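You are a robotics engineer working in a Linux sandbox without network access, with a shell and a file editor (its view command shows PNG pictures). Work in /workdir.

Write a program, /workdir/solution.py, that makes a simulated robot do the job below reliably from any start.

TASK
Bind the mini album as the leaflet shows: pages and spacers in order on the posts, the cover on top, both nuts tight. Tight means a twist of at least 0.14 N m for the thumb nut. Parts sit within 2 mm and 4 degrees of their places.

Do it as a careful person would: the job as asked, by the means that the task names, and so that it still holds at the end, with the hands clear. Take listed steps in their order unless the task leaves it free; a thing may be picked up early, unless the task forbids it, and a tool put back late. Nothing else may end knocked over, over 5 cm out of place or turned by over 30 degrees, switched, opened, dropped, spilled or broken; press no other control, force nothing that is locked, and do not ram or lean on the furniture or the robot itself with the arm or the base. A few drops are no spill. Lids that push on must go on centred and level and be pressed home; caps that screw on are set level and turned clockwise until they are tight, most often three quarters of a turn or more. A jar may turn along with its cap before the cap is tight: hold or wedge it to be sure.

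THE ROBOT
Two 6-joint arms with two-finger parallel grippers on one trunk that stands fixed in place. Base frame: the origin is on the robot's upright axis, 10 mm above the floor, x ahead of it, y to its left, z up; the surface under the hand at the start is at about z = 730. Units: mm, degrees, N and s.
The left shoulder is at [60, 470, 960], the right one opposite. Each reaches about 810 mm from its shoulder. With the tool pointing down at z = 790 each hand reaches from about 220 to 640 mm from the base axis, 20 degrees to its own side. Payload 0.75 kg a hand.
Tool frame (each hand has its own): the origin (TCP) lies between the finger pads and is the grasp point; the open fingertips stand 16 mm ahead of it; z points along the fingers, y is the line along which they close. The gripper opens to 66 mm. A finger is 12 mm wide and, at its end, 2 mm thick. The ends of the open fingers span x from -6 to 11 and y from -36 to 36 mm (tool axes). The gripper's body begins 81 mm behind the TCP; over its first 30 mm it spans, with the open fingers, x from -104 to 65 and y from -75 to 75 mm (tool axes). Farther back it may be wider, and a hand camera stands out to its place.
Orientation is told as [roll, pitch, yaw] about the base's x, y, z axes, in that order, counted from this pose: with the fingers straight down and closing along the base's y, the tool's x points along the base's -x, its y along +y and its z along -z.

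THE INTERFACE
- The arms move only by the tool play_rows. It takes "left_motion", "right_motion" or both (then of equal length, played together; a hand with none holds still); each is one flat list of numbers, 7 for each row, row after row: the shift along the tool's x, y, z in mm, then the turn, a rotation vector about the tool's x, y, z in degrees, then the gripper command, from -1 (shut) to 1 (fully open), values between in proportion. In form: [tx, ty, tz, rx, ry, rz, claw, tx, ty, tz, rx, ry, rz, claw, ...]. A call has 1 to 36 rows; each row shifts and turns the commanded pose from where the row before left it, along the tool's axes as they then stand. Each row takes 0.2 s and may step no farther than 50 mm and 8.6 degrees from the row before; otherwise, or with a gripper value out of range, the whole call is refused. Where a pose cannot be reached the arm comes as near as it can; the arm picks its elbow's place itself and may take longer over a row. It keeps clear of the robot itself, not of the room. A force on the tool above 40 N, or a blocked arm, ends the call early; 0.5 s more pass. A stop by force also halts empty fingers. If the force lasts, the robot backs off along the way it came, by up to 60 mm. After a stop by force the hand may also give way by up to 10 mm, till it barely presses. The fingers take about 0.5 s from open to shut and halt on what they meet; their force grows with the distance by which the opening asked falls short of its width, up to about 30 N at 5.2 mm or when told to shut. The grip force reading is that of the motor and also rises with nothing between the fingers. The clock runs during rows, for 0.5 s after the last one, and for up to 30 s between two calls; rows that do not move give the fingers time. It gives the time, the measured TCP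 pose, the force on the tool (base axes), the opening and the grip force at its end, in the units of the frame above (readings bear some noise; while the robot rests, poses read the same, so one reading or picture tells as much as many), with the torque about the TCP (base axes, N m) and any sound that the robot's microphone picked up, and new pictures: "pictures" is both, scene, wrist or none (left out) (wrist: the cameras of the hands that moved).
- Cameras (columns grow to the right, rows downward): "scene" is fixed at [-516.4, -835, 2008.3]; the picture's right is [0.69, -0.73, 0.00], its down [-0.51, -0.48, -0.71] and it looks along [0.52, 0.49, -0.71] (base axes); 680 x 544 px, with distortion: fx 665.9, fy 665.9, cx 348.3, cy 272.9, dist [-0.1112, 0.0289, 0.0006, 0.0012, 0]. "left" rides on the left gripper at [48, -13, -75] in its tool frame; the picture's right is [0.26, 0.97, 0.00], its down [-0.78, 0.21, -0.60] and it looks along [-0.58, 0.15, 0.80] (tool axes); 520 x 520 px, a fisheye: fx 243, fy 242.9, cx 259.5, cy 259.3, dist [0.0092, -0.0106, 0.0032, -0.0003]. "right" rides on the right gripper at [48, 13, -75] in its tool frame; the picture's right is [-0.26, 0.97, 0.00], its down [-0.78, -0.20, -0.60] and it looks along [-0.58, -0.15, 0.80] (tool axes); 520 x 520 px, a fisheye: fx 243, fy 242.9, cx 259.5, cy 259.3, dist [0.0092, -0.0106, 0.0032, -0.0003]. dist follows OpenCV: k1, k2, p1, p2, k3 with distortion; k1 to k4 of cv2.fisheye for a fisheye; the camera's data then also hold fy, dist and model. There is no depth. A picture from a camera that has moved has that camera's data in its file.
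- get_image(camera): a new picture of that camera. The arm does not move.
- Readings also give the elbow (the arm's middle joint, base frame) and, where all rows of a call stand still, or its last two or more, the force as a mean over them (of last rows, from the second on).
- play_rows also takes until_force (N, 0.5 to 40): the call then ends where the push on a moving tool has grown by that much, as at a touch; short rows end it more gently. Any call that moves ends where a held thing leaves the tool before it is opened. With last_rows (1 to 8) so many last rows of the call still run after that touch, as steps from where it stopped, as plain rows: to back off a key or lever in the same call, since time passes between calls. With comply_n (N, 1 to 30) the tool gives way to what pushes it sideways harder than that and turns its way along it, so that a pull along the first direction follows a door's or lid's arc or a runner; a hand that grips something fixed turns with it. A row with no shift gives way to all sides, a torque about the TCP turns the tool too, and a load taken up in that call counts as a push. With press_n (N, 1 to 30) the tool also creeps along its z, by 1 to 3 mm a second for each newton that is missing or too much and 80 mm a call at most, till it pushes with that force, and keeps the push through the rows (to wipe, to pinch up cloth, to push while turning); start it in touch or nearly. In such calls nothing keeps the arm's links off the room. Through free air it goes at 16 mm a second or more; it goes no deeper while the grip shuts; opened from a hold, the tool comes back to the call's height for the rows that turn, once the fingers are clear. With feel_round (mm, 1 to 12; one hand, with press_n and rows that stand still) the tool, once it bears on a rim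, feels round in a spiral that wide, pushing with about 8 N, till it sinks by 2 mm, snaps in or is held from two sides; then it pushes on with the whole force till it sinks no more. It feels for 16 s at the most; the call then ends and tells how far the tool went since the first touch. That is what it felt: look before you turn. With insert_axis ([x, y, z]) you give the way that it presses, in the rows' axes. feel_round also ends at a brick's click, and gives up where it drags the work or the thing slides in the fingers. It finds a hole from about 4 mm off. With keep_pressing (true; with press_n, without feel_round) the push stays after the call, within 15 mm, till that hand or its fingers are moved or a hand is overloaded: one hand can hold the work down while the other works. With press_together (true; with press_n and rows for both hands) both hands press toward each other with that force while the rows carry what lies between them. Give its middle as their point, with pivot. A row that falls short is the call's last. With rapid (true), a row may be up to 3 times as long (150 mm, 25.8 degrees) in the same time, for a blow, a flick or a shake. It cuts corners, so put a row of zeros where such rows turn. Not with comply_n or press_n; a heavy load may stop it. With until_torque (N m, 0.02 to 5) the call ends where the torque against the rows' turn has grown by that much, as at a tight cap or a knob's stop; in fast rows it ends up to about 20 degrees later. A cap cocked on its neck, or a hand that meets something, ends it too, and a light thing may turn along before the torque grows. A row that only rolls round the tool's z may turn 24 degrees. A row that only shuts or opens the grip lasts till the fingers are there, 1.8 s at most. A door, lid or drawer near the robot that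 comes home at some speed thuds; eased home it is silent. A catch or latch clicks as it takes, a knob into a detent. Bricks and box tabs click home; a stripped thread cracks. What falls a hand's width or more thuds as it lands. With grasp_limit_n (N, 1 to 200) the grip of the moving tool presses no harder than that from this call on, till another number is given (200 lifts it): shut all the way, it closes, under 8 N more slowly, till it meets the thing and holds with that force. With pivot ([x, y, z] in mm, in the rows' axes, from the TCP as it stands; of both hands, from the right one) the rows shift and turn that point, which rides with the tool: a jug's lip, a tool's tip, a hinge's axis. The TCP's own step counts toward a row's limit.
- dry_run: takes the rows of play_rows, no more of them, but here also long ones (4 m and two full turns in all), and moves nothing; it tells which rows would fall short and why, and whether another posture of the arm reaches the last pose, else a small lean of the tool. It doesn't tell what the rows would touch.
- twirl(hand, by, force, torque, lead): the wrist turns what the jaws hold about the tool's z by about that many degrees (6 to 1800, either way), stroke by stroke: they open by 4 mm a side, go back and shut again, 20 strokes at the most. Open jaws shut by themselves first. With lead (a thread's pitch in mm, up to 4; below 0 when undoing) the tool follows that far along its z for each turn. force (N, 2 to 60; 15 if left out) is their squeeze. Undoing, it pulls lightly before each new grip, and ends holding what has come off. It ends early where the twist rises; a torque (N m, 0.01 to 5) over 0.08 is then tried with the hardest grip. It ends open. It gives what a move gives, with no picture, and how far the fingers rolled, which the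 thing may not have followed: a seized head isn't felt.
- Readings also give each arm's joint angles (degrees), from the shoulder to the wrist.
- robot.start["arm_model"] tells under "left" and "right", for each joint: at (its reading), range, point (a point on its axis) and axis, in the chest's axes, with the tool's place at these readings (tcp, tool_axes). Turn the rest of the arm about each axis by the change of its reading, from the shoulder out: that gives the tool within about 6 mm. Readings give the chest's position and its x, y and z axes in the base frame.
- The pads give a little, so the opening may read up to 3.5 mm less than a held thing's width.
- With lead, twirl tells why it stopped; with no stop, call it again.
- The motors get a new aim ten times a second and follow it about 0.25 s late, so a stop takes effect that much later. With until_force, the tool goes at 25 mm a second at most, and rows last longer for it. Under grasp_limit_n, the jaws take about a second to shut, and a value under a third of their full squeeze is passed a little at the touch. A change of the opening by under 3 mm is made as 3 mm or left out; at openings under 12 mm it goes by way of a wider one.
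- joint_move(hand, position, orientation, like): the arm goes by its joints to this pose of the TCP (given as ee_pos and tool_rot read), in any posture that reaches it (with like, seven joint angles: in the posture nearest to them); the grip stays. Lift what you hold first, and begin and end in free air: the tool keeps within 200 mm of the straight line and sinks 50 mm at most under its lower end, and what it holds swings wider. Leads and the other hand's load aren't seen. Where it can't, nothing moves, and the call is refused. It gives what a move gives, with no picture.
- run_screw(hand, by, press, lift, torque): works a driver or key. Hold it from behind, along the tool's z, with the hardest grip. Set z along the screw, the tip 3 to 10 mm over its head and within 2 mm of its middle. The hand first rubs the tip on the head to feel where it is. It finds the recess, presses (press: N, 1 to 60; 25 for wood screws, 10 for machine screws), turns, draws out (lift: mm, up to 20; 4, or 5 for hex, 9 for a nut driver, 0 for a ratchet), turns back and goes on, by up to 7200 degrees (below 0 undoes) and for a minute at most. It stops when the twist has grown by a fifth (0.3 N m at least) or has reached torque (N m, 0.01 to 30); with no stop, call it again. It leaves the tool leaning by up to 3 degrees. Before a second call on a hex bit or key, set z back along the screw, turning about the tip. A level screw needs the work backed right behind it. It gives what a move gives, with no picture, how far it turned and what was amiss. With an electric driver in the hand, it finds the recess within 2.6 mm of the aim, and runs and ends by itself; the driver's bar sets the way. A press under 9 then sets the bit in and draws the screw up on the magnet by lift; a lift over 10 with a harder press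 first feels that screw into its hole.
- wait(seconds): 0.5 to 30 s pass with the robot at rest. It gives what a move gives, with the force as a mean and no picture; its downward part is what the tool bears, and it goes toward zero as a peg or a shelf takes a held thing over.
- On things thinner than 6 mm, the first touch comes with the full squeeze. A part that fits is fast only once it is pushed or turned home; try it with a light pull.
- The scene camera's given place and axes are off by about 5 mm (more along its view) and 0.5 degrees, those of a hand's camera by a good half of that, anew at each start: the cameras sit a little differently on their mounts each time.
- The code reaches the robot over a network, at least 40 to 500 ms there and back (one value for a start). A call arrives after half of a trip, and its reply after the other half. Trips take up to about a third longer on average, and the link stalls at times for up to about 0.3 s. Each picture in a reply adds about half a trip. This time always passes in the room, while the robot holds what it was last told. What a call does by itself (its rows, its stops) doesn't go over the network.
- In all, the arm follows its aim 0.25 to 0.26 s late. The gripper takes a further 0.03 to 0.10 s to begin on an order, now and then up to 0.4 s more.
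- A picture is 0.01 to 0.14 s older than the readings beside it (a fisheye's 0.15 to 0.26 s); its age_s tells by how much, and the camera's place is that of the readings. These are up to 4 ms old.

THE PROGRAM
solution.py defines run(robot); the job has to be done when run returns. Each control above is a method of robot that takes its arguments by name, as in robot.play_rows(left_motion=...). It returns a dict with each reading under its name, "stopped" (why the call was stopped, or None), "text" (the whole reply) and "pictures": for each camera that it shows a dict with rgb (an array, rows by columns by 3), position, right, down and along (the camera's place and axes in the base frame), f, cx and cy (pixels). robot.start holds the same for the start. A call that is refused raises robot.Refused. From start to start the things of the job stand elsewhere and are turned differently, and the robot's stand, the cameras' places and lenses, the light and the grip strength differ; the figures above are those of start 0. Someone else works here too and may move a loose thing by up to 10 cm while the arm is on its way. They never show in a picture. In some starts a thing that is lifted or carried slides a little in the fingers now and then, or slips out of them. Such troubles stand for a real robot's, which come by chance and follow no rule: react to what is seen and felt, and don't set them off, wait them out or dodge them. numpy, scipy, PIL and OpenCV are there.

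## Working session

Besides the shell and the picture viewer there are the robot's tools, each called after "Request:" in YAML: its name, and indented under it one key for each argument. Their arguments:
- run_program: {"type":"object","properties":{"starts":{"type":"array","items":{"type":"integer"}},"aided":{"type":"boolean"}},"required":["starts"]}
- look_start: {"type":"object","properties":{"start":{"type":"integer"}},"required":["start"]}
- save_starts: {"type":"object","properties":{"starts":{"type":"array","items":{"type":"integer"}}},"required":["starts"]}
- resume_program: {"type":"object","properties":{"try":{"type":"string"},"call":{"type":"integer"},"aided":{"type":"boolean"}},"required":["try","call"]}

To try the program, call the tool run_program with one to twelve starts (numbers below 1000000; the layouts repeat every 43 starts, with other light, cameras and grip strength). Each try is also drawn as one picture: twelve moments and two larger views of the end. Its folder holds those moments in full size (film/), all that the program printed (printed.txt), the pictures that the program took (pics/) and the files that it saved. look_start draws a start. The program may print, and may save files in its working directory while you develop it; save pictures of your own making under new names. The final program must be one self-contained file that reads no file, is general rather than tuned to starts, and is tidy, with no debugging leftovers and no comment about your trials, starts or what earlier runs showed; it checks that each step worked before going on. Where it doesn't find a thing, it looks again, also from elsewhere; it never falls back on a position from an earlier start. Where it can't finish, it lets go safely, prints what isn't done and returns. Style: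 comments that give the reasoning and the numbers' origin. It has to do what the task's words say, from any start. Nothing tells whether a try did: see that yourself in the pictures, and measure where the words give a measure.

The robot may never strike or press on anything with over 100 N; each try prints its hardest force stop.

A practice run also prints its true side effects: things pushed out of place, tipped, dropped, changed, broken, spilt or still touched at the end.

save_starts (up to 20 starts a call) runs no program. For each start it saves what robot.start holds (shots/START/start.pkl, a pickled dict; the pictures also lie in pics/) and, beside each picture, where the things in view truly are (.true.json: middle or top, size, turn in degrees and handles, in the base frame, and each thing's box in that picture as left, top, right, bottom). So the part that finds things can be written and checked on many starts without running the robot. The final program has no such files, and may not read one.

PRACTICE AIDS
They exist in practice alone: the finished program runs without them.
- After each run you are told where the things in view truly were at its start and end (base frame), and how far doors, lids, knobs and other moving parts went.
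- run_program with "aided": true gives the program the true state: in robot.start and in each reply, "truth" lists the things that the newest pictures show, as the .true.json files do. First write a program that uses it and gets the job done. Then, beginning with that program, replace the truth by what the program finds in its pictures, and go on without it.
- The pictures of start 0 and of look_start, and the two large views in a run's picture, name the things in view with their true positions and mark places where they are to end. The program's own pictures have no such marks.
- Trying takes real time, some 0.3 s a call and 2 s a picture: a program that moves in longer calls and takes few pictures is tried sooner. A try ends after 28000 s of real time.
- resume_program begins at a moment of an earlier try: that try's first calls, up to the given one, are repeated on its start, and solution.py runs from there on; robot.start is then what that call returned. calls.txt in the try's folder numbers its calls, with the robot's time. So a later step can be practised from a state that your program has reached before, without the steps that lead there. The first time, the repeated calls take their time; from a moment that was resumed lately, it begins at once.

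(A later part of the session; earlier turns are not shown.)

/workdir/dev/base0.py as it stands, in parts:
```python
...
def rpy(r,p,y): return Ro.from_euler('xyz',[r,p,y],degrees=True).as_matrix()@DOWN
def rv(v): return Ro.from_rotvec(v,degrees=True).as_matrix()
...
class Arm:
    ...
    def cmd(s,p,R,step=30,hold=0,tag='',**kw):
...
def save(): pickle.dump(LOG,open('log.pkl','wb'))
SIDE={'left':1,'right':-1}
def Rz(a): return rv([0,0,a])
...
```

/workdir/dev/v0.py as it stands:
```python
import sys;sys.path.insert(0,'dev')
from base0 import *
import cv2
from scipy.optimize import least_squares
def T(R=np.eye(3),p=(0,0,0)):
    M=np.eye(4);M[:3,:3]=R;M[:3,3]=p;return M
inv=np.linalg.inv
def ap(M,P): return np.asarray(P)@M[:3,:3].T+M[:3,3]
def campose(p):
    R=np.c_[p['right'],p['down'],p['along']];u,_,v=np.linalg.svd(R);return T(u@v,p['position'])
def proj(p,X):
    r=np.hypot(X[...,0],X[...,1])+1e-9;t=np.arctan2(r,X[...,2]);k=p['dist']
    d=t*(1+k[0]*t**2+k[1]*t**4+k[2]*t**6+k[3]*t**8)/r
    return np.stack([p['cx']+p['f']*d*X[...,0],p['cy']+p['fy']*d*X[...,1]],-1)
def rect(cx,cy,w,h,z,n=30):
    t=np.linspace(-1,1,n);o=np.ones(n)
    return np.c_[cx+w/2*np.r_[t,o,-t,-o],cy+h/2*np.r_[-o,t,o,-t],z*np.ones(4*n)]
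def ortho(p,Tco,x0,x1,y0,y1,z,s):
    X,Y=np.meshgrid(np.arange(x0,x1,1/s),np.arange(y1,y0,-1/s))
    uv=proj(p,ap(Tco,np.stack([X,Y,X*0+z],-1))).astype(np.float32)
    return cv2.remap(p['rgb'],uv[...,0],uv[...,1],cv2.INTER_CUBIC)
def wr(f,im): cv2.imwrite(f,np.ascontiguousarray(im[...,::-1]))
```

View /workdir/dev/a.png

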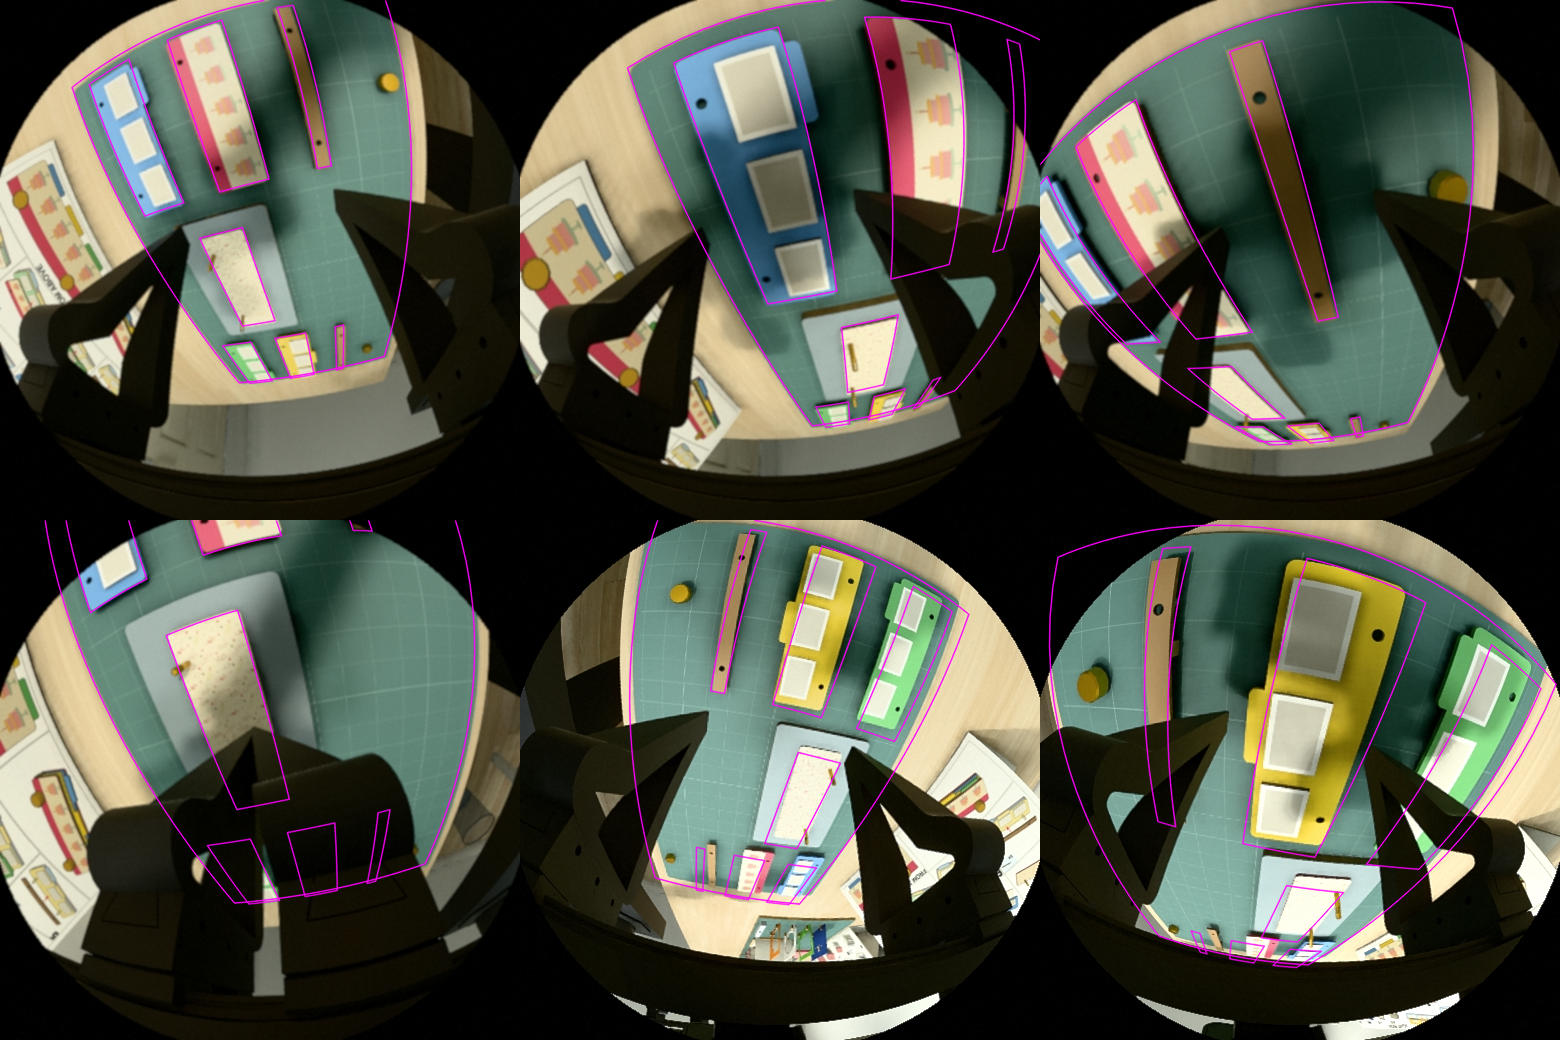

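```bash
cd /workdir; cat > dev/t8.py <<'E'
from v0 import *
from scipy.ndimage import map_coordinates
LOG=pickle.load(open('runs/005_start2/log.pkl','rb'))
B=T(Rz(-93),[424,-9,739])
def seg(a,b,n):
    a,b=np.array(a,float),np.array(b,float);P=a+np.linspace(0,1,n)[:,None]*(b-a);return np.c_[P,np.tile((b-a)/np.linalg.norm(b-a),(n,1))]
def fit(p,C,S):
    im=p['rgb'].astype(np.float32)
    for R in(12,6,3,2,2):
        u=proj(p,ap(C,S[:,:3]));t=proj(p,ap(C,S[:,:3]+S[:,3:]))-u;t/=np.linalg.norm(t,axis=1)[:,None];n=np.c_[t[:,1],-t[:,0]]
        s=np.arange(-R,R+.01,.1);q=u[:,None]+n[:,None]*s[None,:,None]
        f=lambda q:np.stack([map_coordinates(im[...,c],[q[...,1],q[...,0]],order=3) for c in range(3)],-1)
        g=np.linalg.norm(f(q+n[:,None]*.7)-f(q-n[:,None]*.7),axis=-1);m=u+n*s[g.argmax(1)][:,None]
        r=least_squares(lambda x:((proj(p,ap(C@T(rv(x[3:]),x[:3]),S[:,:3]))-m)*n).sum(1),np.zeros(6),loss='cauchy',f_scale=R/6)
        C=C@T(rv(r.x[3:]),r.x[:3])
    print(np.median(abs(r.fun)))
    return C
ims=[]
for k,x,y,w in((5,204,111,50),(7,204,21,50),(9,205,-59,14),(16,0,60,50),(65,-205,12,50),(64,-205,104,50)):
    p=LOG[k]['pictures'][LOG[k]['hand']] if LOG[k]['pictures'] else LOG[k-1]['pictures'][LOG[k]['hand']];C=inv(campose(p))@B@T(p=[x,y,17]);w/=2
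    S=np.vstack([seg([-74,w,3],[74,w,3],40),seg([-74,-w,3],[74,-w,3],40),seg([80,4-w,3],[80,w-4,3],15),seg([-80,4-w,3],[-80,w-4,3],15)])
    C=fit(p,C,S)
    im=ortho(p,C,-90,90,-40,30,3,5)
    for gx in range(-90,90,10):
        for gy in range(-40,31,10): cv2.circle(im,((gx+90)*5,(30-gy)*5),1+(gx==0 and gy==0)*2,(255,0,0),-1)
    ims.append(im)
    if k==16: wr('dev/b.png',ortho(p,C,-150,150,-150,110,0,3))
wr('dev/a.png',np.vstack([np.hstack(ims[i:i+2]) for i in(0,2,4)]))
E
python3 dev/t8.py
```

```text
0.10943781653348196
0.11395191972234045
0.2116869423860664
0.12187593601374805
0.25634009468791696
0.4600882540622684
```

View /workdir/dev/a.png

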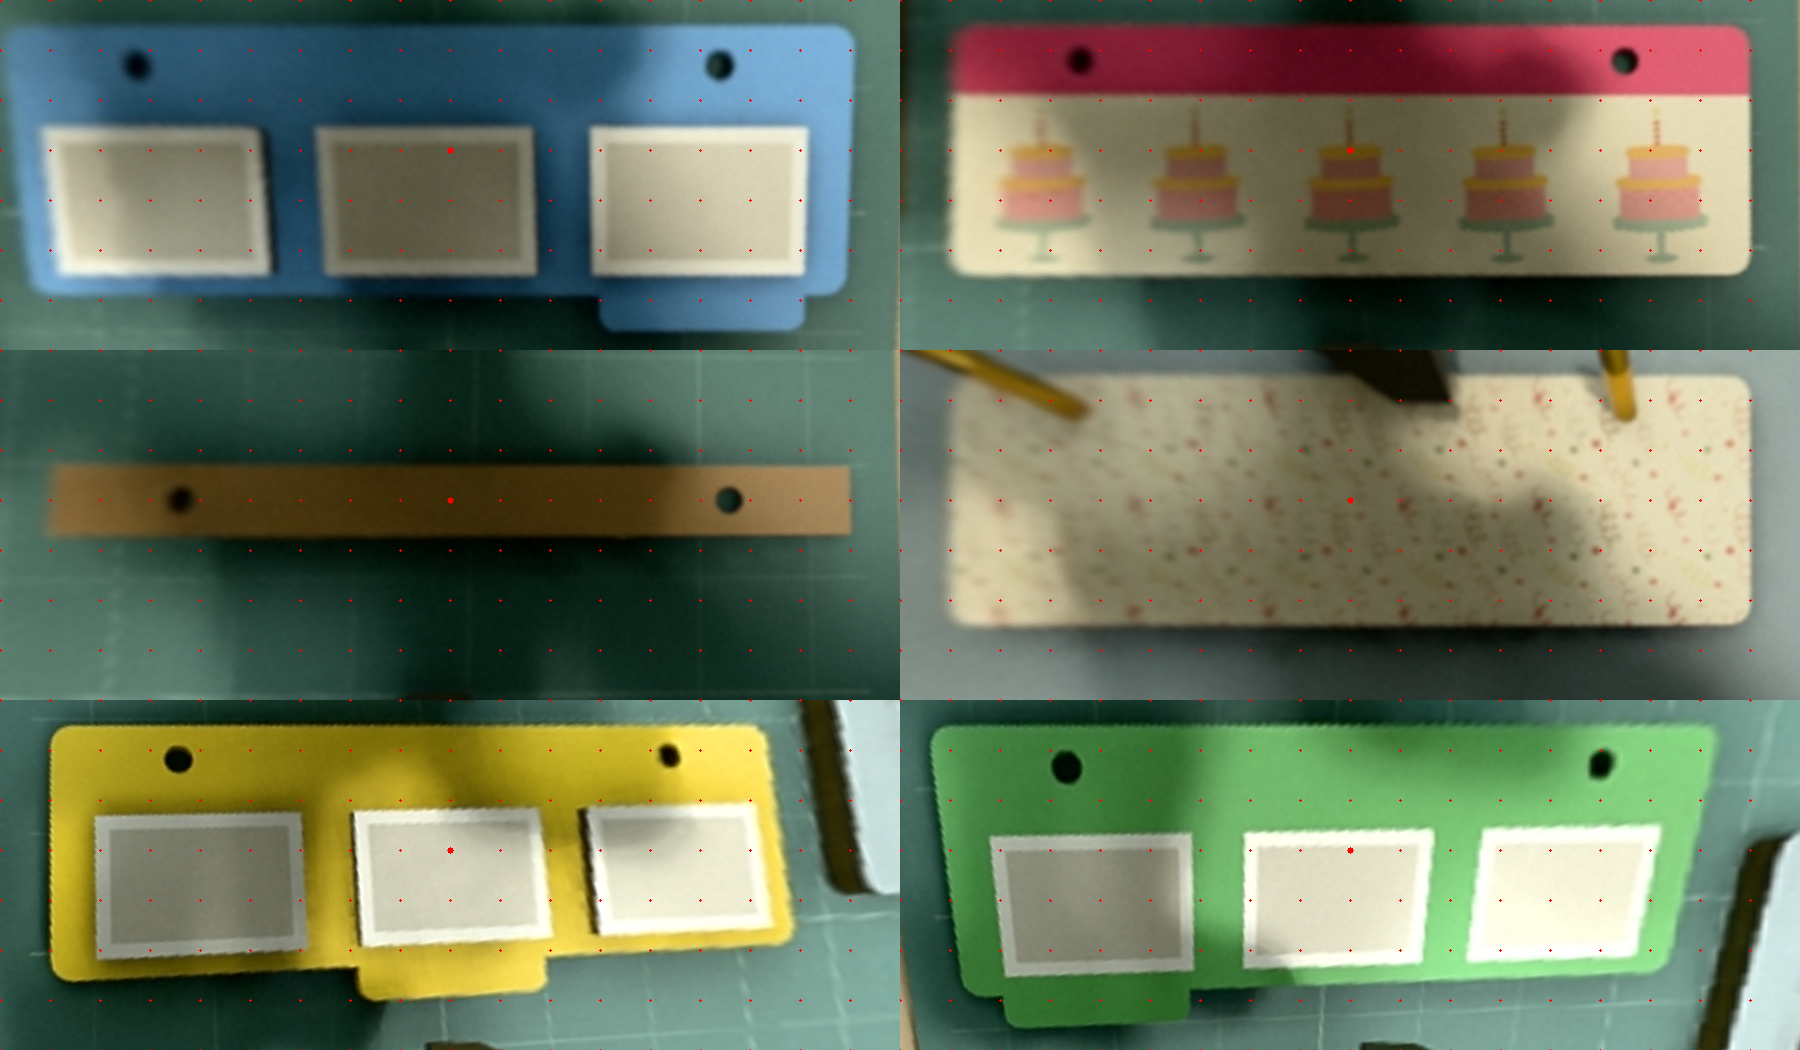

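View /workdir/dev/b.png

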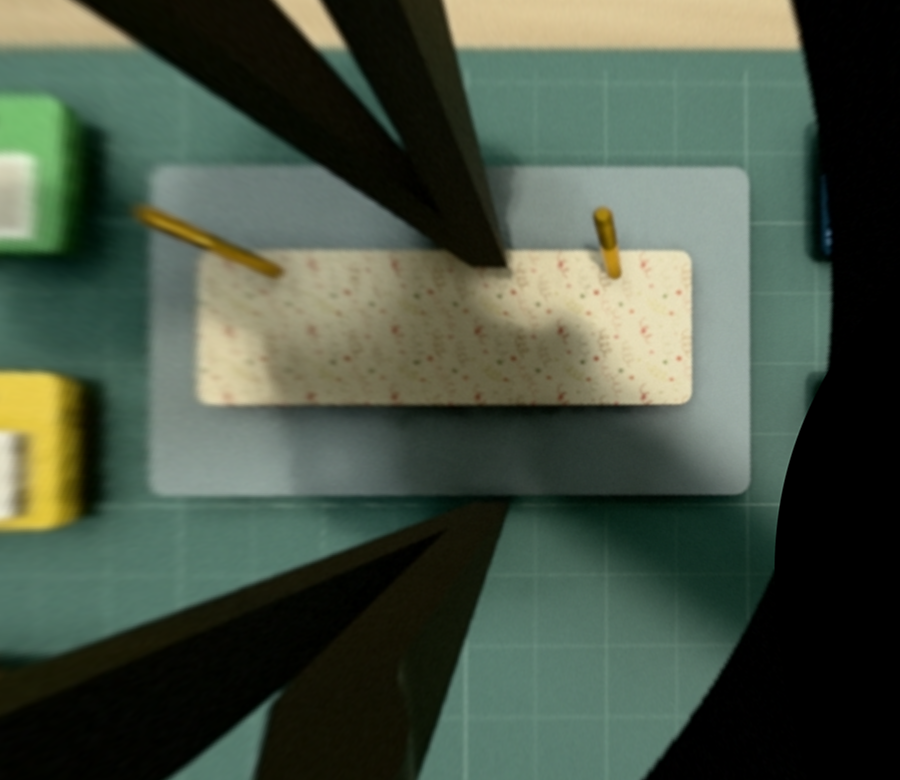

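```bash
cd /workdir; cat > dev/tab3.py <<'E'
import json,pickle,numpy as np
SL,SR=np.array([60,470]),np.array([60,-470])
for s in range(30):
    T={}
    for c in ['scene','left','right']:
        for t in json.load(open(f'shots/{s}/pics/000_{c}.true.json'))['things']:
            T[(t['name'],tuple(t['centre']))]=t
    b=[t for t in T.values() if t['name']=='album project board'][0]
    a=np.radians(b['yaw']);R=np.array([[np.cos(a),-np.sin(a)],[np.sin(a),np.cos(a)]])
    W=lambda x,y:R@[x,y]+b['centre'][:2]
    d=lambda p,S:int(np.linalg.norm(p-S))
    best=min((max(d(W(x,y),SL),d(W(x,y),SR)),x,y) for x in range(-200,201,5) for y in range(-125,-30,5) if abs(x)<=30 or y<=-115)
    mid=min((max(d(W(x,y),SL),d(W(x,y),SR)),x,y) for x in range(-30,31,5) for y in [-70])
    print(f"{s:2d} yaw {b['yaw']+90:4.0f} blue {d(W(205,110),SR)} cover {d(W(205,20),SR)} spR {d(W(205,-60),SR)} green {d(W(-205,110),SL)} yel {d(W(-205,20),SL)} spL {d(W(-205,-60),SL)} pad {d(W(0,60),SL)}/{d(W(0,60),SR)} site {best} {W(*best[1:]).round()} mid {mid[0]}",'nuts',[(min(d(np.array(t['centre'][:2]),S) for S in(SL,SR)),t['tilt']) for t in T.values() if t['name']=='thumb nut'])
E
python3 dev/tab3.py
```

```text
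 0 yaw   -6 blue 423 cover 353 spR 299 green 531 yel 457 spL 398 pad 631/536 site (498, -40, -125) [225.  -0.] mid 532 nuts [(383, 0), (592, 28)]
 1 yaw  -11 blue 505 cover 441 spR 392 green 592 yel 507 spL 434 pad 643/630 site (530, 25, -125) [304.   1.] mid 557 nuts [(468, 0), (671, 0)]
 2 yaw   -3 blue 526 cover 452 spR 391 green 559 yel 481 spL 415 pad 642/623 site (529, -5, -125) [299.   3.] mid 554 nuts [(342, 0), (364, 0)]
 3 yaw   -8 blue 498 cover 435 spR 388 green 537 yel 453 spL 382 pad 600/625 site (514, 45, -125) [264.  -2.] mid 541 nuts [(448, 0), (541, 0)]
 4 yaw   14 blue 607 cover 521 spR 446 green 489 yel 428 spL 384 pad 621/650 site (529, -25, -125) [303.  -1.] mid 558 nuts [(428, 0), (417, 0)]
 5 yaw   -3 blue 480 cover 401 spR 335 green 580 yel 507 spL 448 pad 681/563 site (521, -70, -125) [284.   1.] mid 581 nuts [(497, 0), (665, 180)]
 6 yaw   -8 blue 533 cover 478 spR 440 green 495 yel 408 spL 332 pad 538/677 site (505, 115, -125) [242.   2.] mid 601 nuts [(621, 0), (562, 85)]
 7 yaw   -7 blue 441 cover 368 spR 311 green 564 yel 488 spL 426 pad 656/547 site (510, -50, -125) [256.   2.] mid 553 nuts [(512, 0), (408, 0)]
 8 yaw   -8 blue 502 cover 441 spR 395 green 527 yel 443 spL 371 pad 587/633 site (511, 55, -125) [259.   1.] mid 551 nuts [(499, 0), (669, 0)]
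 9 yaw  -13 blue 470 cover 412 spR 371 green 567 yel 482 spL 408 pad 618/608 site (514, 35, -125) [266.   1.] mid 539 nuts [(691, 24), (597, 0)]
10 yaw   14 blue 577 cover 498 spR 431 green 379 yel 315 spL 272 pad 509/657 site (502, 50, -125) [234.  -2.] mid 548 nuts [(501, 0), (462, 0)]
11 yaw   14 blue 687 cover 609 spR 544 green 409 yel 329 spL 264 pad 494/770 site (537, 145, -125) [320.   0.] mid 659 nuts [(526, 0), (492, 0)]
12 yaw   13 blue 613 cover 534 spR 467 green 412 yel 342 spL 289 pad 526/690 site (518, 65, -125) [275.   2.] mid 579 nuts [(718, 0), (622, 0)]
13 yaw    8 blue 576 cover 490 spR 414 green 566 yel 502 spL 452 pad 689/618 site (538, -75, -125) [320.  -1.] mid 600 nuts [(417, 0), (688, 0)]
14 yaw   -3 blue 579 cover 509 spR 452 green 554 yel 470 spL 399 pad 614/686 site (537, 60, -125) [321.  -0.] mid 589 nuts [(727, 0), (356, 0)]
15 yaw   13 blue 665 cover 582 spR 511 green 484 yel 411 spL 353 pad 588/724 site (550, 55, -125) [346.   0.] mid 606 nuts [(518, 0), (472, 0)]
16 yaw   14 blue 624 cover 540 spR 468 green 466 yel 400 spL 350 pad 588/679 site (533, 15, -125) [307.   2.] mid 560 nuts [(476, 0), (278, 0)]
17 yaw  -11 blue 505 cover 426 spR 359 green 701 yel 621 spL 552 pad 771/586 site (567, -100, -125) [377.   0.] mid 655 nuts [(566, 0), (349, 0)]
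18 yaw  -11 blue 484 cover 405 spR 339 green 686 yel 607 spL 539 pad 760/567 site (557, -105, -125) [357.   2.] mid 646 nuts [(714, 0), (623, 22)]
19 yaw   -2 blue 647 cover 583 spR 533 green 523 yel 435 spL 358 pad 554/769 site (540, 160, -125) [323.  -2.] mid 678 nuts [(376, 0), (673, 0)]
20 yaw   -9 blue 540 cover 472 spR 418 green 605 yel 520 spL 447 pad 656/654 site (543, 30, -125) [330.  -2.] mid 572 nuts [(700, 0), (351, 0)]
21 yaw    1 blue 551 cover 470 spR 401 green 575 yel 501 spL 440 pad 672/624 site (538, -35, -125) [320.  -1.] mid 570 nuts [(475, 0), (440, 0)]
22 yaw   30 blue 693 cover 603 spR 523 green 485 yel 451 spL 434 pad 659/666 site (536, -100, -125) [318.  -1.] mid 608 nuts [(582, 0), (524, 47)]
23 yaw   -9 blue 399 cover 321 spR 258 green 608 yel 535 spL 476 pad 709/491 site (511, -110, -125) [258.  -2.] mid 608 nuts [(482, 0), (297, 0)]
24 yaw    0 blue 547 cover 467 spR 399 green 581 yel 506 spL 444 pad 675/623 site (538, -35, -125) [322.  -1.] mid 571 nuts [(529, 0), (507, 0)]
25 yaw    9 blue 659 cover 585 spR 522 green 447 yel 366 spL 297 pad 523/752 site (536, 130, -125) [316.  -2.] mid 646 nuts [(506, 0), (448, 0)]
26 yaw  -11 blue 463 cover 391 spR 335 green 622 yel 541 spL 472 pad 693/570 site (532, -50, -125) [307.   2.] mid 580 nuts [(421, 0), (526, 0)]
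27 yaw   -5 blue 543 cover 467 spR 405 green 606 yel 526 spL 458 pad 679/636 site (546, -15, -125) [337.   1.] mid 576 nuts [(516, 0), (598, 0)]
28 yaw  -10 blue 540 cover 477 spR 429 green 587 yel 501 spL 425 pad 629/666 site (535, 60, -125) [313.  -1.] mid 580 nuts [(506, 0), (457, 0)]
29 yaw  -14 blue 485 cover 428 spR 387 green 585 yel 498 spL 423 pad 626/624 site (520, 45, -125) [283.  -0.] mid 547 nuts [(452, 0), (475, 0)]
```

```bash
cd /workdir; sed -i 's/^        print(len(LOG),tag.*$/        pass/' dev/base0.py; cat dev/base0.py > solution.py; cat >> solution.py <<'E'
def run(robot):
    LOG.append(robot.start)
    tr=robot.start['truth']
    b=[t for t in tr if t['name']=='album project board'][0]
    c=np.array(b['centre'][:2]+[b['foot_top_z'][1]]);yaw=b['yaw']+90;B=rv([0,0,yaw])
    A={h:Arm(robot,h) for h in('left','right')}
    rng=np.random.default_rng(int(c[0]))
    for h in A: A[h].cmd([330,330*SIDE[h],1000],rpy(0,0,-45*SIDE[h]),hold=1,pictures='both')
    for h in A:
        a=A[h];s=SIDE[h];S=np.array([60,470*s,960])
        a.cmd([330,200*s,950],rpy(0,0,-90*s),hold=1,pictures='wrist')
        n=0
        while n<14:
            p=c+B@[rng.uniform(-130,90),s*rng.uniform(-60,260),rng.uniform(80,130)]
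            R=rpy(0,0,yaw-s*90+rng.choice([0,0,1])*rng.uniform(-50,80)*s)@rv([0,-rng.choice([0,1])*rng.uniform(0,30),0])
            if np.linalg.norm(p-R[:,2]*200-S)>590 or p[0]<290 or p[0]>520: continue
            a.cmd(p,R,hold=1,pictures='wrist');n+=1
            if n in(5,10):
                for k in range(5): a.cmd(p+rng.normal(0,1,3)*[10,10,5]+[0,0,10],R@rv(rng.normal(0,1.5,3)),hold=1,pictures='wrist',tag='local')
        a.cmd([450,470*s,950],rpy(0,0,0),hold=1,pictures='wrist',tag='finger')
        for g in(0.5,0,-0.4,-0.6,-1,1):
            a.grip=g;a.cmd(a.cp,a.cR,hold=3,pictures='wrist',tag='finger')
        for t in tr:
            if t['name']=='thumb nut' and t['centre'][1]*s>0:
                n=np.array(t['centre']);az=np.degrees(np.arctan2(n[1]-S[1],n[0]-S[0]))
                for dy,tilt in((0,0),(-35,20),(35,20),(0,35)):
                    R=rpy(0,0,az+dy)@rv([0,-tilt,0]);p=n+[0,0,75]
                    while np.linalg.norm(p-R[:,2]*200-S)>590 or (B.T@(p-c))[0]>135+tilt: p=p-Rz(az)@[3,0,0]
                    if p[0]<290: p[2]+=60
                    a.cmd(p+[0,0,30],R);a.cmd(p,R,hold=1,pictures='wrist',tag='nut');a.cmd(p+[0,0,50],R)
        a.cmd([330,330*s,1000],rpy(0,0,-45*s))
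    save()
E
```

```text
(no output)
```

Request:
run_program:
  starts: [0,5,6,20,22]
  aided: true

```text
start 0: the program ran to its end; ended at 196 s after 92 calls; force stops 0; side effects: none; picture: runs/007_start0/film.png
truly, at the start (base frame, mm): album back cover middle [405.0, -59.0, 763.0], turned -96.0 degrees; album page middle [428.0, -268.0, 750.0], turned -96.0 degrees; spacer strip middle [308.0, 158.0, 749.0], turned -96.0 degrees; album page middle [384.0, 149.0, 750.0], turned -96.0 degrees; spacer strip middle [263.0, -250.0, 749.0], turned -96.0 degrees; album page middle [474.0, 139.0, 749.0], turned -96.0 degrees; album front cover middle [342.0, -259.0, 749.0], turned -96.0 degrees; thumb nut middle [225.0, -124.0, 746.0], turned 36.0 degrees; thumb nut middle [516.0, -92.0, 739.0], turned 86.0 degrees; album project board middle [345.0, -53.0, 739.0], turned -96.0 degrees; scalloped mount middle [453.0, -653.0, 789.0], turned -96.0 degrees; tree layer middle [405.0, -648.0, 789.0], turned -96.0 degrees; grass layer middle [504.0, -659.0, 789.0], turned -96.0 degrees; album leaflet middle [698.0, -164.0, 863.0], turned -97.0 degrees; sky layer middle [548.0, -664.0, 789.0], turned -96.0 degrees; battery light bar middle [359.0, -643.0, 747.0], turned -96.0 degrees
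truly, at the end (base frame, mm): album back cover middle [405.0, -59.0, 763.0], turned -96.0 degrees; album page middle [428.0, -268.0, 750.0], turned -96.0 degrees; spacer strip middle [308.0, 158.0, 749.0], turned -96.0 degrees; album page middle [384.0, 149.0, 750.0], turned -96.0 degrees; spacer strip middle [263.0, -250.0, 749.0], turned -96.0 degrees; album page middle [474.0, 139.0, 749.0], turned -96.0 degrees; album front cover middle [342.0, -259.0, 749.0], turned -96.0 degrees; thumb nut middle [225.0, -124.0, 746.0], turned 36.0 degrees; thumb nut middle [516.0, -92.0, 739.0], turned 86.0 degrees; album project board middle [345.0, -53.0, 739.0], turned -96.0 degrees; tree layer middle [405.0, -648.0, 789.0], turned -96.0 degrees; battery light bar middle [359.0, -643.0, 747.0], turned -96.0 degrees; scalloped mount middle [453.0, -653.0, 789.0], turned -96.0 degrees; grass layer middle [504.0, -659.0, 789.0], turned -96.0 degrees; album leaflet middle [698.0, -164.0, 863.0], turned -97.0 degrees; sky layer middle [548.0, -664.0, 789.0], turned -96.0 degrees

start 5: the program ran to its end; ended at 172 s after 92 calls; force stops 0; side effects: none; picture: runs/007_start5/film.png
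truly, at the start (base frame, mm): album back cover middle [465.0, -78.0, 772.0], turned -93.0 degrees; album page middle [502.0, -285.0, 760.0], turned -93.0 degrees; spacer strip middle [354.0, 132.0, 759.0], turned -93.0 degrees; album page middle [430.0, 129.0, 760.0], turned -93.0 degrees; spacer strip middle [336.0, -277.0, 759.0], turned -93.0 degrees; album page middle [520.0, 125.0, 759.0], turned -93.0 degrees; album front cover middle [416.0, -281.0, 759.0], turned -93.0 degrees; thumb nut middle [325.0, -49.0, 756.0], turned -64.0 degrees; thumb nut middle [606.0, 89.0, 747.0], turned 178.0 degrees; album project board middle [405.0, -75.0, 749.0], turned -93.0 degrees
truly, at the end (base frame, mm): album back cover middle [465.0, -78.0, 772.0], turned -93.0 degrees; album page middle [502.0, -285.0, 760.0], turned -93.0 degrees; spacer strip middle [354.0, 132.0, 759.0], turned -93.0 degrees; album page middle [430.0, 129.0, 760.0], turned -93.0 degrees; spacer strip middle [336.0, -277.0, 759.0], turned -93.0 degrees; album page middle [520.0, 125.0, 759.0], turned -93.0 degrees; album front cover middle [416.0, -281.0, 759.0], turned -93.0 degrees; thumb nut middle [606.0, 89.0, 747.0], turned 178.0 degrees; album project board middle [405.0, -75.0, 749.0], turned -93.0 degrees; battery light bar middle [446.0, -668.0, 757.0], turned -94.0 degrees; tree layer middle [493.0, -671.0, 799.0], turned -94.0 degrees; scalloped mount middle [541.0, -674.0, 799.0], turned -94.0 degrees

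start 6: the program ran to its end; ended at 171 s after 92 calls; force stops 0; side effects: none; picture: runs/007_start6/film.png
truly, at the start (base frame, mm): album back cover middle [442.0, 90.0, 766.0], turned -98.0 degrees; album page middle [458.0, -120.0, 754.0], turned -98.0 degrees; spacer strip middle [353.0, 310.0, 752.0], turned -98.0 degrees; album page middle [428.0, 299.0, 754.0], turned -98.0 degrees; spacer strip middle [293.0, -96.0, 752.0], turned -98.0 degrees; album page middle [517.0, 286.0, 752.0], turned -98.0 degrees; album front cover middle [372.0, -107.0, 752.0], turned -98.0 degrees; thumb nut middle [525.0, -58.0, 750.0], turned 98.0 degrees; thumb nut middle [588.0, 277.0, 743.0], turned -79.0 degrees; album project board middle [382.0, 98.0, 742.0], turned -98.0 degrees; album leaflet middle [727.0, 5.0, 867.0], turned -104.0 degrees
truly, at the end (base frame, mm): album back cover middle [442.0, 90.0, 766.0], turned -98.0 degrees; album page middle [458.0, -120.0, 754.0], turned -98.0 degrees; spacer strip middle [353.0, 310.0, 752.0], turned -98.0 degrees; album page middle [428.0, 299.0, 754.0], turned -98.0 degrees; spacer strip middle [293.0, -96.0, 752.0], turned -98.0 degrees; album page middle [517.0, 286.0, 752.0], turned -98.0 degrees; album front cover middle [372.0, -107.0, 752.0], turned -98.0 degrees; thumb nut middle [525.0, -58.0, 750.0], turned 98.0 degrees; thumb nut middle [588.0, 277.0, 743.0], turned -79.0 degrees; tree layer middle [422.0, -499.0, 793.0], turned -98.0 degrees; battery light bar middle [376.0, -492.0, 751.0], turned -98.0 degrees; scalloped mount middle [469.0, -506.0, 793.0], turned -98.0 degrees; grass layer middle [519.0, -513.0, 793.0], turned -98.0 degrees; album project board middle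 [382.0, 98.0, 742.0], turned -98.0 degrees; sky layer middle [564.0, -520.0, 793.0], turned -98.0 degrees; light box case middle [416.0, -705.0, 796.0], turned -98.0 degrees

start 20: the program ran to its end; ended at 148 s after 92 calls; force stops 0; side effects: none; picture: runs/007_start20/film.png
truly, at the start (base frame, mm): album back cover middle [517.0, -1.0, 766.0], turned -99.0 degrees; album page middle [533.0, -210.0, 754.0], turned -99.0 degrees; spacer strip middle [429.0, 220.0, 752.0], turned -99.0 degrees; album page middle [505.0, 209.0, 754.0], turned -99.0 degrees; spacer strip middle [368.0, -185.0, 752.0], turned -99.0 degrees; album page middle [594.0, 195.0, 752.0], turned -99.0 degrees; album front cover middle [447.0, -197.0, 752.0], turned -99.0 degrees; thumb nut middle [642.0, -80.0, 740.0], turned 60.0 degrees; thumb nut middle [363.0, 291.0, 749.0], turned -176.0 degrees; album project board middle [458.0, 8.0, 742.0], turned -99.0 degrees
truly, at the end (base frame, mm): album back cover middle [517.0, -1.0, 766.0], turned -99.0 degrees; album page middle [533.0, -210.0, 754.0], turned -99.0 degrees; spacer strip middle [429.0, 220.0, 752.0], turned -99.0 degrees; album page middle [505.0, 209.0, 754.0], turned -99.0 degrees; spacer strip middle [368.0, -185.0, 752.0], turned -99.0 degrees; album page middle [594.0, 195.0, 752.0], turned -99.0 degrees; album front cover middle [447.0, -197.0, 752.0], turned -99.0 degrees; thumb nut middle [642.0, -80.0, 740.0], turned 60.0 degrees; thumb nut middle [363.0, 291.0, 749.0], turned -176.0 degrees; battery light bar middle [454.0, -587.0, 751.0], turned -99.0 degrees; tree layer middle [500.0, -594.0, 793.0], turned -99.0 degrees; scalloped mount middle [547.0, -601.0, 793.0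], turned -99.0 degrees; grass layer middle [598.0, -609.0, 793.0], turned -99.0 degrees; album project board middle [458.0, 8.0, 742.0], turned -99.0 degrees

start 22: the program ran to its end; ended at 143 s after 92 calls; force stops 0; side effects: none; picture: runs/007_start22/film.png
truly, at the start (base frame, mm): album back cover middle [376.0, -122.0, 759.0], turned -65.0 degrees; album page middle [671.0, -148.0, 755.0], turned -60.0 degrees; spacer strip middle [320.0, 122.0, 754.0], turned -60.0 degrees; album page middle [386.0, 160.0, 755.0], turned -60.0 degrees; spacer strip middle [527.0, -232.0, 754.0], turned -60.0 degrees; album page middle [464.0, 206.0, 754.0], turned -60.0 degrees; album front cover middle [596.0, -192.0, 754.0], turned -60.0 degrees; thumb nut middle [522.0, -116.0, 751.0], turned 122.0 degrees; thumb nut middle [528.0, 234.0, 744.0], turned -109.0 degrees; album project board middle [476.0, -25.0, 744.0], turned -60.0 degrees
truly, at the end (base frame, mm): album back cover middle [376.0, -122.0, 759.0], turned -65.0 degrees; album page middle [671.0, -148.0, 755.0], turned -60.0 degrees; spacer strip middle [320.0, 122.0, 754.0], turned -60.0 degrees; album page middle [386.0, 160.0, 755.0], turned -60.0 degrees; spacer strip middle [527.0, -232.0, 754.0], turned -60.0 degrees; album page middle [464.0, 206.0, 754.0], turned -60.0 degrees; album front cover middle [596.0, -192.0, 754.0], turned -60.0 degrees; thumb nut middle [522.0, -116.0, 751.0], turned 122.0 degrees; thumb nut middle [528.0, 234.0, 744.0], turned -109.0 degrees; album project board middle [476.0, -25.0, 744.0], turned -60.0 degrees
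```

```bash
cd /workdir; mkdir -p src; cat > src/a_geom.py <<'E'
import cv2
import numpy as np
from scipy.ndimage import gaussian_filter1d, maximum_filter1d
from scipy.optimize import least_squares
from scipy.spatial.transform import Rotation

inv, norm = np.linalg.inv, np.linalg.norm
UP = np.array([0.0, 0.0, 1.0])


# ---------------------------------------------------------------- poses (4 x 4; mm, degrees)

def pose(x=0.0, y=0.0, z=0.0, turn=(0.0, 0.0, 0.0)):
    m = np.eye(4)
    m[:3, :3] = cv2.Rodrigues(np.radians(np.asarray(turn, float)))[0]
    m[:3, 3] = x, y, z
    return m


def rot_x(a):
    return pose(turn=(a, 0, 0))


def rot_y(a):
    return pose(turn=(0, a, 0))


def rot_z(a):
    return pose(turn=(0, 0, a))


def from_six(v):
    return pose(*v[:3], turn=v[3:])


def to_six(m):
    return np.r_[m[:3, 3], Rotation.from_matrix(m[:3, :3]).as_rotvec(degrees=True)]


def apply(m, points):
    return np.asarray(points, float) @ m[:3, :3].T + m[:3, 3]


def yaw_of(m):
    return np.degrees(np.arctan2(m[1, 0], m[0, 0]))


def tilt_of(m):
    return np.degrees(np.arccos(np.clip(m[2, 2], -1, 1)))


def wrap(a):
    return (a + 180) % 360 - 180


def unit(v):
    return v / np.maximum(norm(v, axis=-1, keepdims=True), 1e-9)
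E
cat > dev/v1.py <<'E'
import sys,pickle,glob,time
sys.path.insert(0,'src')
from a_geom import *
np.set_printoptions(suppress=True,precision=2,linewidth=200)
def wr(f,im): cv2.imwrite(f,np.ascontiguousarray(im[...,::-1]))
def tile(ims,c):
    ims=list(ims)+[ims[0]*0]*(-len(ims)%c);return np.vstack([np.hstack(ims[i:i+c]) for i in range(0,len(ims),c)])
COL=dict(mat=(80,135,120),pad=(160,178,182),table=(225,195,150),blue=(95,155,215),yellow=(225,200,50),green=(100,190,100),brown=(170,125,75),cream=(235,225,190),red=(215,65,100),white=(240,240,225),brass=(190,150,30))
CN=list(COL)
class View:
    def __init__(s,p):
        s.p=p;s.rgb=p['rgb'];f=s.rgb.astype(np.float32)
        s.f=f
        s.log=np.log(cv2.GaussianBlur(f,(0,0),.7)+8)
        u,_,v=np.linalg.svd(np.c_[p['right'],p['down'],p['along']]);s.read=np.eye(4);s.read[:3,:3]=u@v;s.read[:3,3]=p['position']
    def project(s,X):
        p=s.p;k=p['dist'];r=np.hypot(X[...,0],X[...,1])+1e-9;t=np.arctan2(r,X[...,2]);t2=t*t
        d=t*(1+t2*(k[0]+t2*(k[1]+t2*(k[2]+t2*k[3]))))/r
        return np.stack([p['cx']+p['f']*d*X[...,0],p['cy']+p['fy']*d*X[...,1]],-1)
    def at(s,im,uv,mode=cv2.INTER_LINEAR): return cv2.remap(im,uv.astype(np.float32),None,mode,borderMode=cv2.BORDER_REPLICATE)
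def like(lg,col):
    d=lg-np.log(np.asarray(col)+8.);clip=lg>np.log(250.)
    lo=np.where(clip,9,d).min(-1);sp=np.maximum(d.max(-1)-lo,0)
    return np.exp(-(sp/.3)**2)*np.clip((d.max(-1)+1.9)/.5,0,1)
def seg(a,b,z,col,drop=0,step=4):
    a,b=np.array(a,float),np.array(b,float);n=max(2,int(norm(b-a)/step)+1);P=np.linspace(a,b,n);t=unit(b-a)
    return np.c_[P,np.tile([z,t[0],t[1],0,CN.index(col) if col else -1,drop],(n,1))]
def rect(cx,cy,w,h,z,col,drop=0,r=4,step=4):
    x0,x1,y0,y1=cx-w/2,cx+w/2,cy-h/2,cy+h/2
    return np.vstack([seg(a,b,z,col,drop,step) for a,b in(((x0+r,y0),(x1-r,y0)),((x1,y0+r),(x1,y1-r)),((x1-r,y1),(x0+r,y1)),((x0,y1-r),(x0,y0+r)))])
def page(col,tab,ph):
    E=rect(0,0,160,50,3,col,3);E=E[(E[:,1]>-24.9)|(abs(E[:,0]-tab)>22)]
    return np.vstack([E,seg((tab-16,-32),(tab+16,-32),3,col,3)]+[rect(x,-9,40,28,3+ph,'white',ph,2) for x in(-50,0,50)])
def cover():
    E=rect(0,0,160,50,3,'cream',3);E[E[:,1]>11,6]=CN.index('red');return np.vstack([E,seg((-78,11),(78,11),3,'red')])
SH=dict(blue=page('blue',50,3),yellow=page('yellow',0,3),green=page('green',-50,0),cover=cover(),sp=rect(0,0,160,14,3,'brown',3,2),back=rect(0,0,160,50,3,'cream',3))
BOARD=np.vstack([rect(0,0,600,330,0,'mat',9,12,8),rect(0,60,200,110,8,'pad',8,7,6)])
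SLOT=[('blue',205,110),('cover',205,20),('sp',205,-60),('green',-205,110),('yellow',-205,20),('sp',-205,-60),('back',0,60)]
def moved(M,E):
    E=E.copy();E[:,:3]=apply(M,E[:,:3]);E[:,3:6]=E[:,3:6]@M[:3,:3].T;return E
KIT=np.vstack([BOARD]+[moved(pose(x,y,8),SH[n]) for n,x,y in SLOT])
def geom(v,C,E,piv):
    X=apply(C,E[:,:3]);u=v.project(X);t=v.project(X+.1*E[:,3:6]@C[:3,:3].T)-u;sc=norm(t,axis=1)*10;t=unit(t);n=np.c_[-t[:,1],t[:,0]]
    G=np.stack([((v.project(X+.1*C[:3,k])-u)*n).sum(1)*10 for k in range(3)],1)
    J=np.c_[G,np.radians(np.cross(E[:,:3]-piv,G))]
    return u,t,n,J,sc
def nudge(C,d,piv): return C@pose(*piv)@from_six(d)@pose(*-piv)
def coarse(v,C,E,sig,piv,R=40,rng=np.random.default_rng(0)):
    u,t,n,J,sc=geom(v,C,E,piv);ok=norm(u-260,axis=1)<255;u,n,J,E,sc=u[ok],n[ok],J[ok],E[ok],sc[ok]
    s=np.arange(-R-2,R+3);lg=v.at(v.log,u[:,None]+n[:,None]*s[None,:,None])
    col=np.array(list(COL.values()))[E[:,6].astype(int)]
    L=like(lg,col[:,None]);d=norm(lg[:,3:-1]-lg[:,1:-3],axis=-1)
    S=L[:,:-4]*(1-.7*L[:,4:]*(E[:,6:7]<CN.index('cream')))*np.tanh(d/.3)**2*np.minimum(sc,1)[:,None]
    mean=np.zeros(6);cov=np.diag(np.array(sig,float)**2);idx=np.arange(len(u))
    for it in range(9):
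        D=rng.multivariate_normal(mean,cov,1500 if it<2 else 400);O=D@J.T
        w=max(.7,np.median(O.std(0))*.25);Sb=gaussian_filter1d(S,w,axis=1,mode='constant');Sb[:,[0,-1]]=0
        f=Sb[idx,np.clip(np.rint(O).astype(int)+R,0,2*R)].sum(1);b=D[np.argsort(-f)[:40]]
        mean=b.mean(0);cov=np.cov(b.T)*1.3
    return nudge(C,mean,piv),f.max()/np.minimum(sc,1).sum()
def measure(v,C,E,piv,R=3):
    u,t,n,J,sc=geom(v,C,E,piv);s=np.arange(-R-2,R+2.01,.25)
    pr=np.mean([v.at(v.f,u[:,None]+n[:,None]*s[None,:,None]+t[:,None]*k,cv2.INTER_CUBIC) for k in(-2,-1,0,1,2)],0)
    pr=np.maximum(pr,0);line=E[:,6]<0
    g=norm(pr[:,11:-5]-pr[:,5:-11],axis=-1)
    y=pr.mean(-1);g[line]=(y[:,8:-8]-(y[:,2:-14]+y[:,14:-2])/2)[line]
    g=gaussian_filter1d(g,1,axis=1,mode='nearest')
    k=g.argmax(1);ok=(k>0)&(k<g.shape[1]-1)&(norm(u-260,axis=1)<255);k=np.clip(k,1,g.shape[1]-2);i=np.arange(len(u))
    a,b,c=g[i,k-1],g[i,k],g[i,k+1];off=s[8+k]+.125*(a-c)/np.minimum(a-2*b+c,-1e-6)
    col=np.array(list(COL.values()))[np.maximum(E[:,6],0).astype(int)]
    L=like(np.log(pr[i,k]+8),col)
    ok&=(L>.15)&np.where(line,(b>1.5)&(abs(y[i,k]-y[i,k+16])<2*b+2)&(like(np.log(pr[i,k+16]+8),col)>.15),b>10)
    side=-J[:,2]*E[:,7]
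    return dict(u=u,n=n,J=J,off=off,ok=ok,side=side,b=b,sc=sc,cin=pr[i,k],cout=pr[i,k+16])
def fine(v,C,E,piv,sig=(20,20,20,10,10,10)):
    for R in(4,2.5,2):
        m=measure(v,C,E,piv,R);w0=m['ok']*np.where(m['side']>.3,.2,1)*np.minimum(m['sc'],1)
        A=np.c_[m['J'],np.sign(m['cin'].sum(1)-m['cout'].sum(1))*(E[:,6]>=0)];d=np.zeros(7)
        for c in(R/2,R/3,R/5,R/6,R/6):
            r=m['off']-A@d;w=w0/(1+(r/c)**2)**2
            H=A.T@(A*w[:,None])+np.diag(.1/np.r_[sig,.3]**2);d=np.linalg.solve(H,A.T@(w*m['off']))
        C=nudge(C,d[:6],piv)
    m['r']=r;m['bloom']=d[6];m['H']=H
    return C,m
def draw(v,C,E,m=None,im=None,col=(255,0,255)):
    im=v.rgb.copy() if im is None else im
    for i,u in enumerate(v.project(apply(C,E[:,:3]))):
        cv2.circle(im,tuple((u*16).astype(int)),12,col if m is None else ((0,255,0) if m['ok'][i] and abs(m['r'][i])<.6 else (255,0,0)),-1,cv2.LINE_AA,4)
    return im
E
cat > dev/t9.py <<'E'
from v1 import *
out={}
for s in(0,5,6,20,22):
    LOG=pickle.load(open(f'runs/007_start{s}/log.pkl','rb'))
    b=[t for t in LOG[0]['truth'] if t['name']=='album project board'][0]
    B=pose(*b['centre'][:2],b['foot_top_z'][1]-8)@rot_z(b['yaw']);ims=[];t0=time.time()
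    for k,L in enumerate(LOG):
        if k<3 or L['tag'] in('finger',) or not L['pictures']: continue
        h=L['hand'];v=View(L['pictures'][h]);C=inv(v.read)@B;piv=inv(C)[:3,3]
        C,f=coarse(v,C,KIT,[5,5,5,3,3,3],piv);C,f=coarse(v,C,KIT,[3,3,3,1,1,1],piv,15)
        C,m=fine(v,C,KIT,piv);out[s,k]=(C,f)
        if k%7==0: print(s,k,h,'%.2f'%f,(m['ok']&(abs(m['r'])<.6)).sum(),to_six(inv(v.read)@B@inv(C)),'%.2f'%m['bloom']);ims.append(draw(v,C,KIT,m))
    print(time.time()-t0)
    wr(f'dev/o{s}.png',tile(ims[:6],3))
pickle.dump(out,open('dev/poses1.pkl','wb'))
E
python3 dev/t9.py
```

```text
0 7 left 0.41 742 [-5.98  0.68  2.89 -2.85  0.44  0.11] 0.15
0 14 left 0.43 816 [-7.39 -0.09  1.97 -2.06  1.11  0.26] 0.15
0 21 left 0.32 315 [-6.55 -6.16 -3.22 -2.67  0.13 -0.38] -0.10
0 42 right 0.54 790 [-1.58 -1.   -0.45  2.02 -2.44  2.81] 0.18
0 49 right 0.46 420 [ 0.31  0.76  1.94  0.96 -3.59  1.99] 0.14
0 56 right 0.46 757 [-0.53  0.96  2.19  1.1  -3.7   1.87] 0.17
0 84 right 0.63 143 [ 2.51 -0.03  3.73 -0.15 -3.71  1.61] 0.02
11.492228507995605
5 7 left 0.29 743 [ 0.31  0.7  -4.73 -3.39  0.29 -2.81] 0.23
5 14 left 0.35 790 [ 0.61 -0.73 -6.   -3.98  0.57 -2.05] 0.25
5 21 left 0.31 441 [ 3.45  2.08 -7.8  -3.16  0.95 -2.51] 0.27
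5 42 left 0.45 137 [ 8.63 -0.89 -9.8  -1.69 -2.01 -3.87] -0.57
5 49 right 0.51 788 [ 6.44  1.26  4.05 -0.12  0.26 -3.45] 0.09
5 56 right 0.37 402 [ 5.14  2.25  7.43 -0.22  0.84 -3.59] 0.12
5 63 right 0.50 779 [ 5.69  2.31  5.24  0.42  0.24 -3.35] 0.09
5 70 right 0.39 734 [ 7.36 -2.27  3.22 -1.67  1.28 -2.38] 0.13
5 84 right 0.37 489 [ 8.9  -1.43  0.14 -1.33  2.18 -2.16] 0.11
10.656782627105713
6 7 left 0.36 550 [ 2.78  0.04 -6.3   0.01 -0.92 -0.13] 0.10
6 14 left 0.29 517 [ 1.93  1.28 -5.83  0.61 -0.45  0.67] 0.13
6 21 left 0.34 377 [ 2.93  0.85 -5.97  0.34 -0.87  0.06] 0.10
6 42 left 0.47 111 [ 1.56  2.64 -9.73  0.14  0.2   1.02] -0.05
6 49 right 0.49 736 [-0.02 -2.45  1.85  0.04 -0.18  0.38] 0.09
6 56 right 0.52 717 [ 0.51 -2.3   1.79 -0.12 -0.16  0.72] 0.09
6 63 right 0.49 862 [ 0.24 -0.17  1.75  0.45 -0.01  0.26] 0.10
6 70 right 0.48 785 [ 0.14 -2.55  1.47  0.29 -0.21  0.65] 0.10
6 84 right 0.60 126 [ 0.16 -9.8  -3.   -4.4  -0.21  0.23] -0.90
9.91176700592041
20 7 left 0.31 741 [ 1.56  1.36  3.67 -2.44  2.98 -3.72] 0.42
20 14 left 0.37 747 [ 2.    1.81  3.63 -1.5   1.07 -4.57] 0.36
20 21 left 0.37 708 [ 1.07  1.01  3.54 -1.78  1.8  -4.58] 0.35
20 42 left 0.25 280 [ 1.04  5.88  3.99  0.87  3.15 -4.83] 0.32
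20 49 right 0.53 896 [ 9.6  -0.66  3.16 -1.29 -1.8  -1.49] 0.14
20 56 right 0.44 463 [12.11 -0.74  5.73 -2.42 -1.65 -0.47] 0.17
20 63 right 0.41 492 [ 7.73 -7.68 -0.46 -3.22  0.27  0.56] 0.17
20 70 right 0.40 825 [11.44 -1.2   3.35 -3.09 -0.59 -0.65] 0.17
20 84 right 0.61 177 [ 6.38 -9.97 -9.63 -4.77  0.82  0.92] -0.68
9.711162567138672
22 7 left 0.30 571 [ 2.44  1.67 -1.17  1.16  0.28 -0.92] 0.20
22 14 left 0.32 607 [ 3.62  0.56 -0.88  0.38 -0.1  -1.33] 0.21
22 21 left 0.19 351 [ 3.02 -0.11 -2.93  0.59 -0.13 -1.26] 0.21
22 42 left 0.37 151 [-1.33 -4.48 -5.22 -2.65  1.23 -0.11] -0.55
22 49 right 0.23 464 [ 2.9   5.21  2.51  2.    0.98 -6.78] 0.20
22 56 right 0.19 298 [ 1.13  1.42  3.9   2.33  0.94 -7.13] 0.19
22 63 right 0.27 462 [ 2.46  0.3   3.82  3.11  1.31 -6.24] 0.21
22 70 right 0.28 634 [ 1.82  7.1   2.37  1.89  0.66 -6.8 ] 0.16
22 84 right 0.27 401 [  5.96  -7.61 -10.11  -3.38   4.88  -4.73] 0.17
9.068764925003052
```

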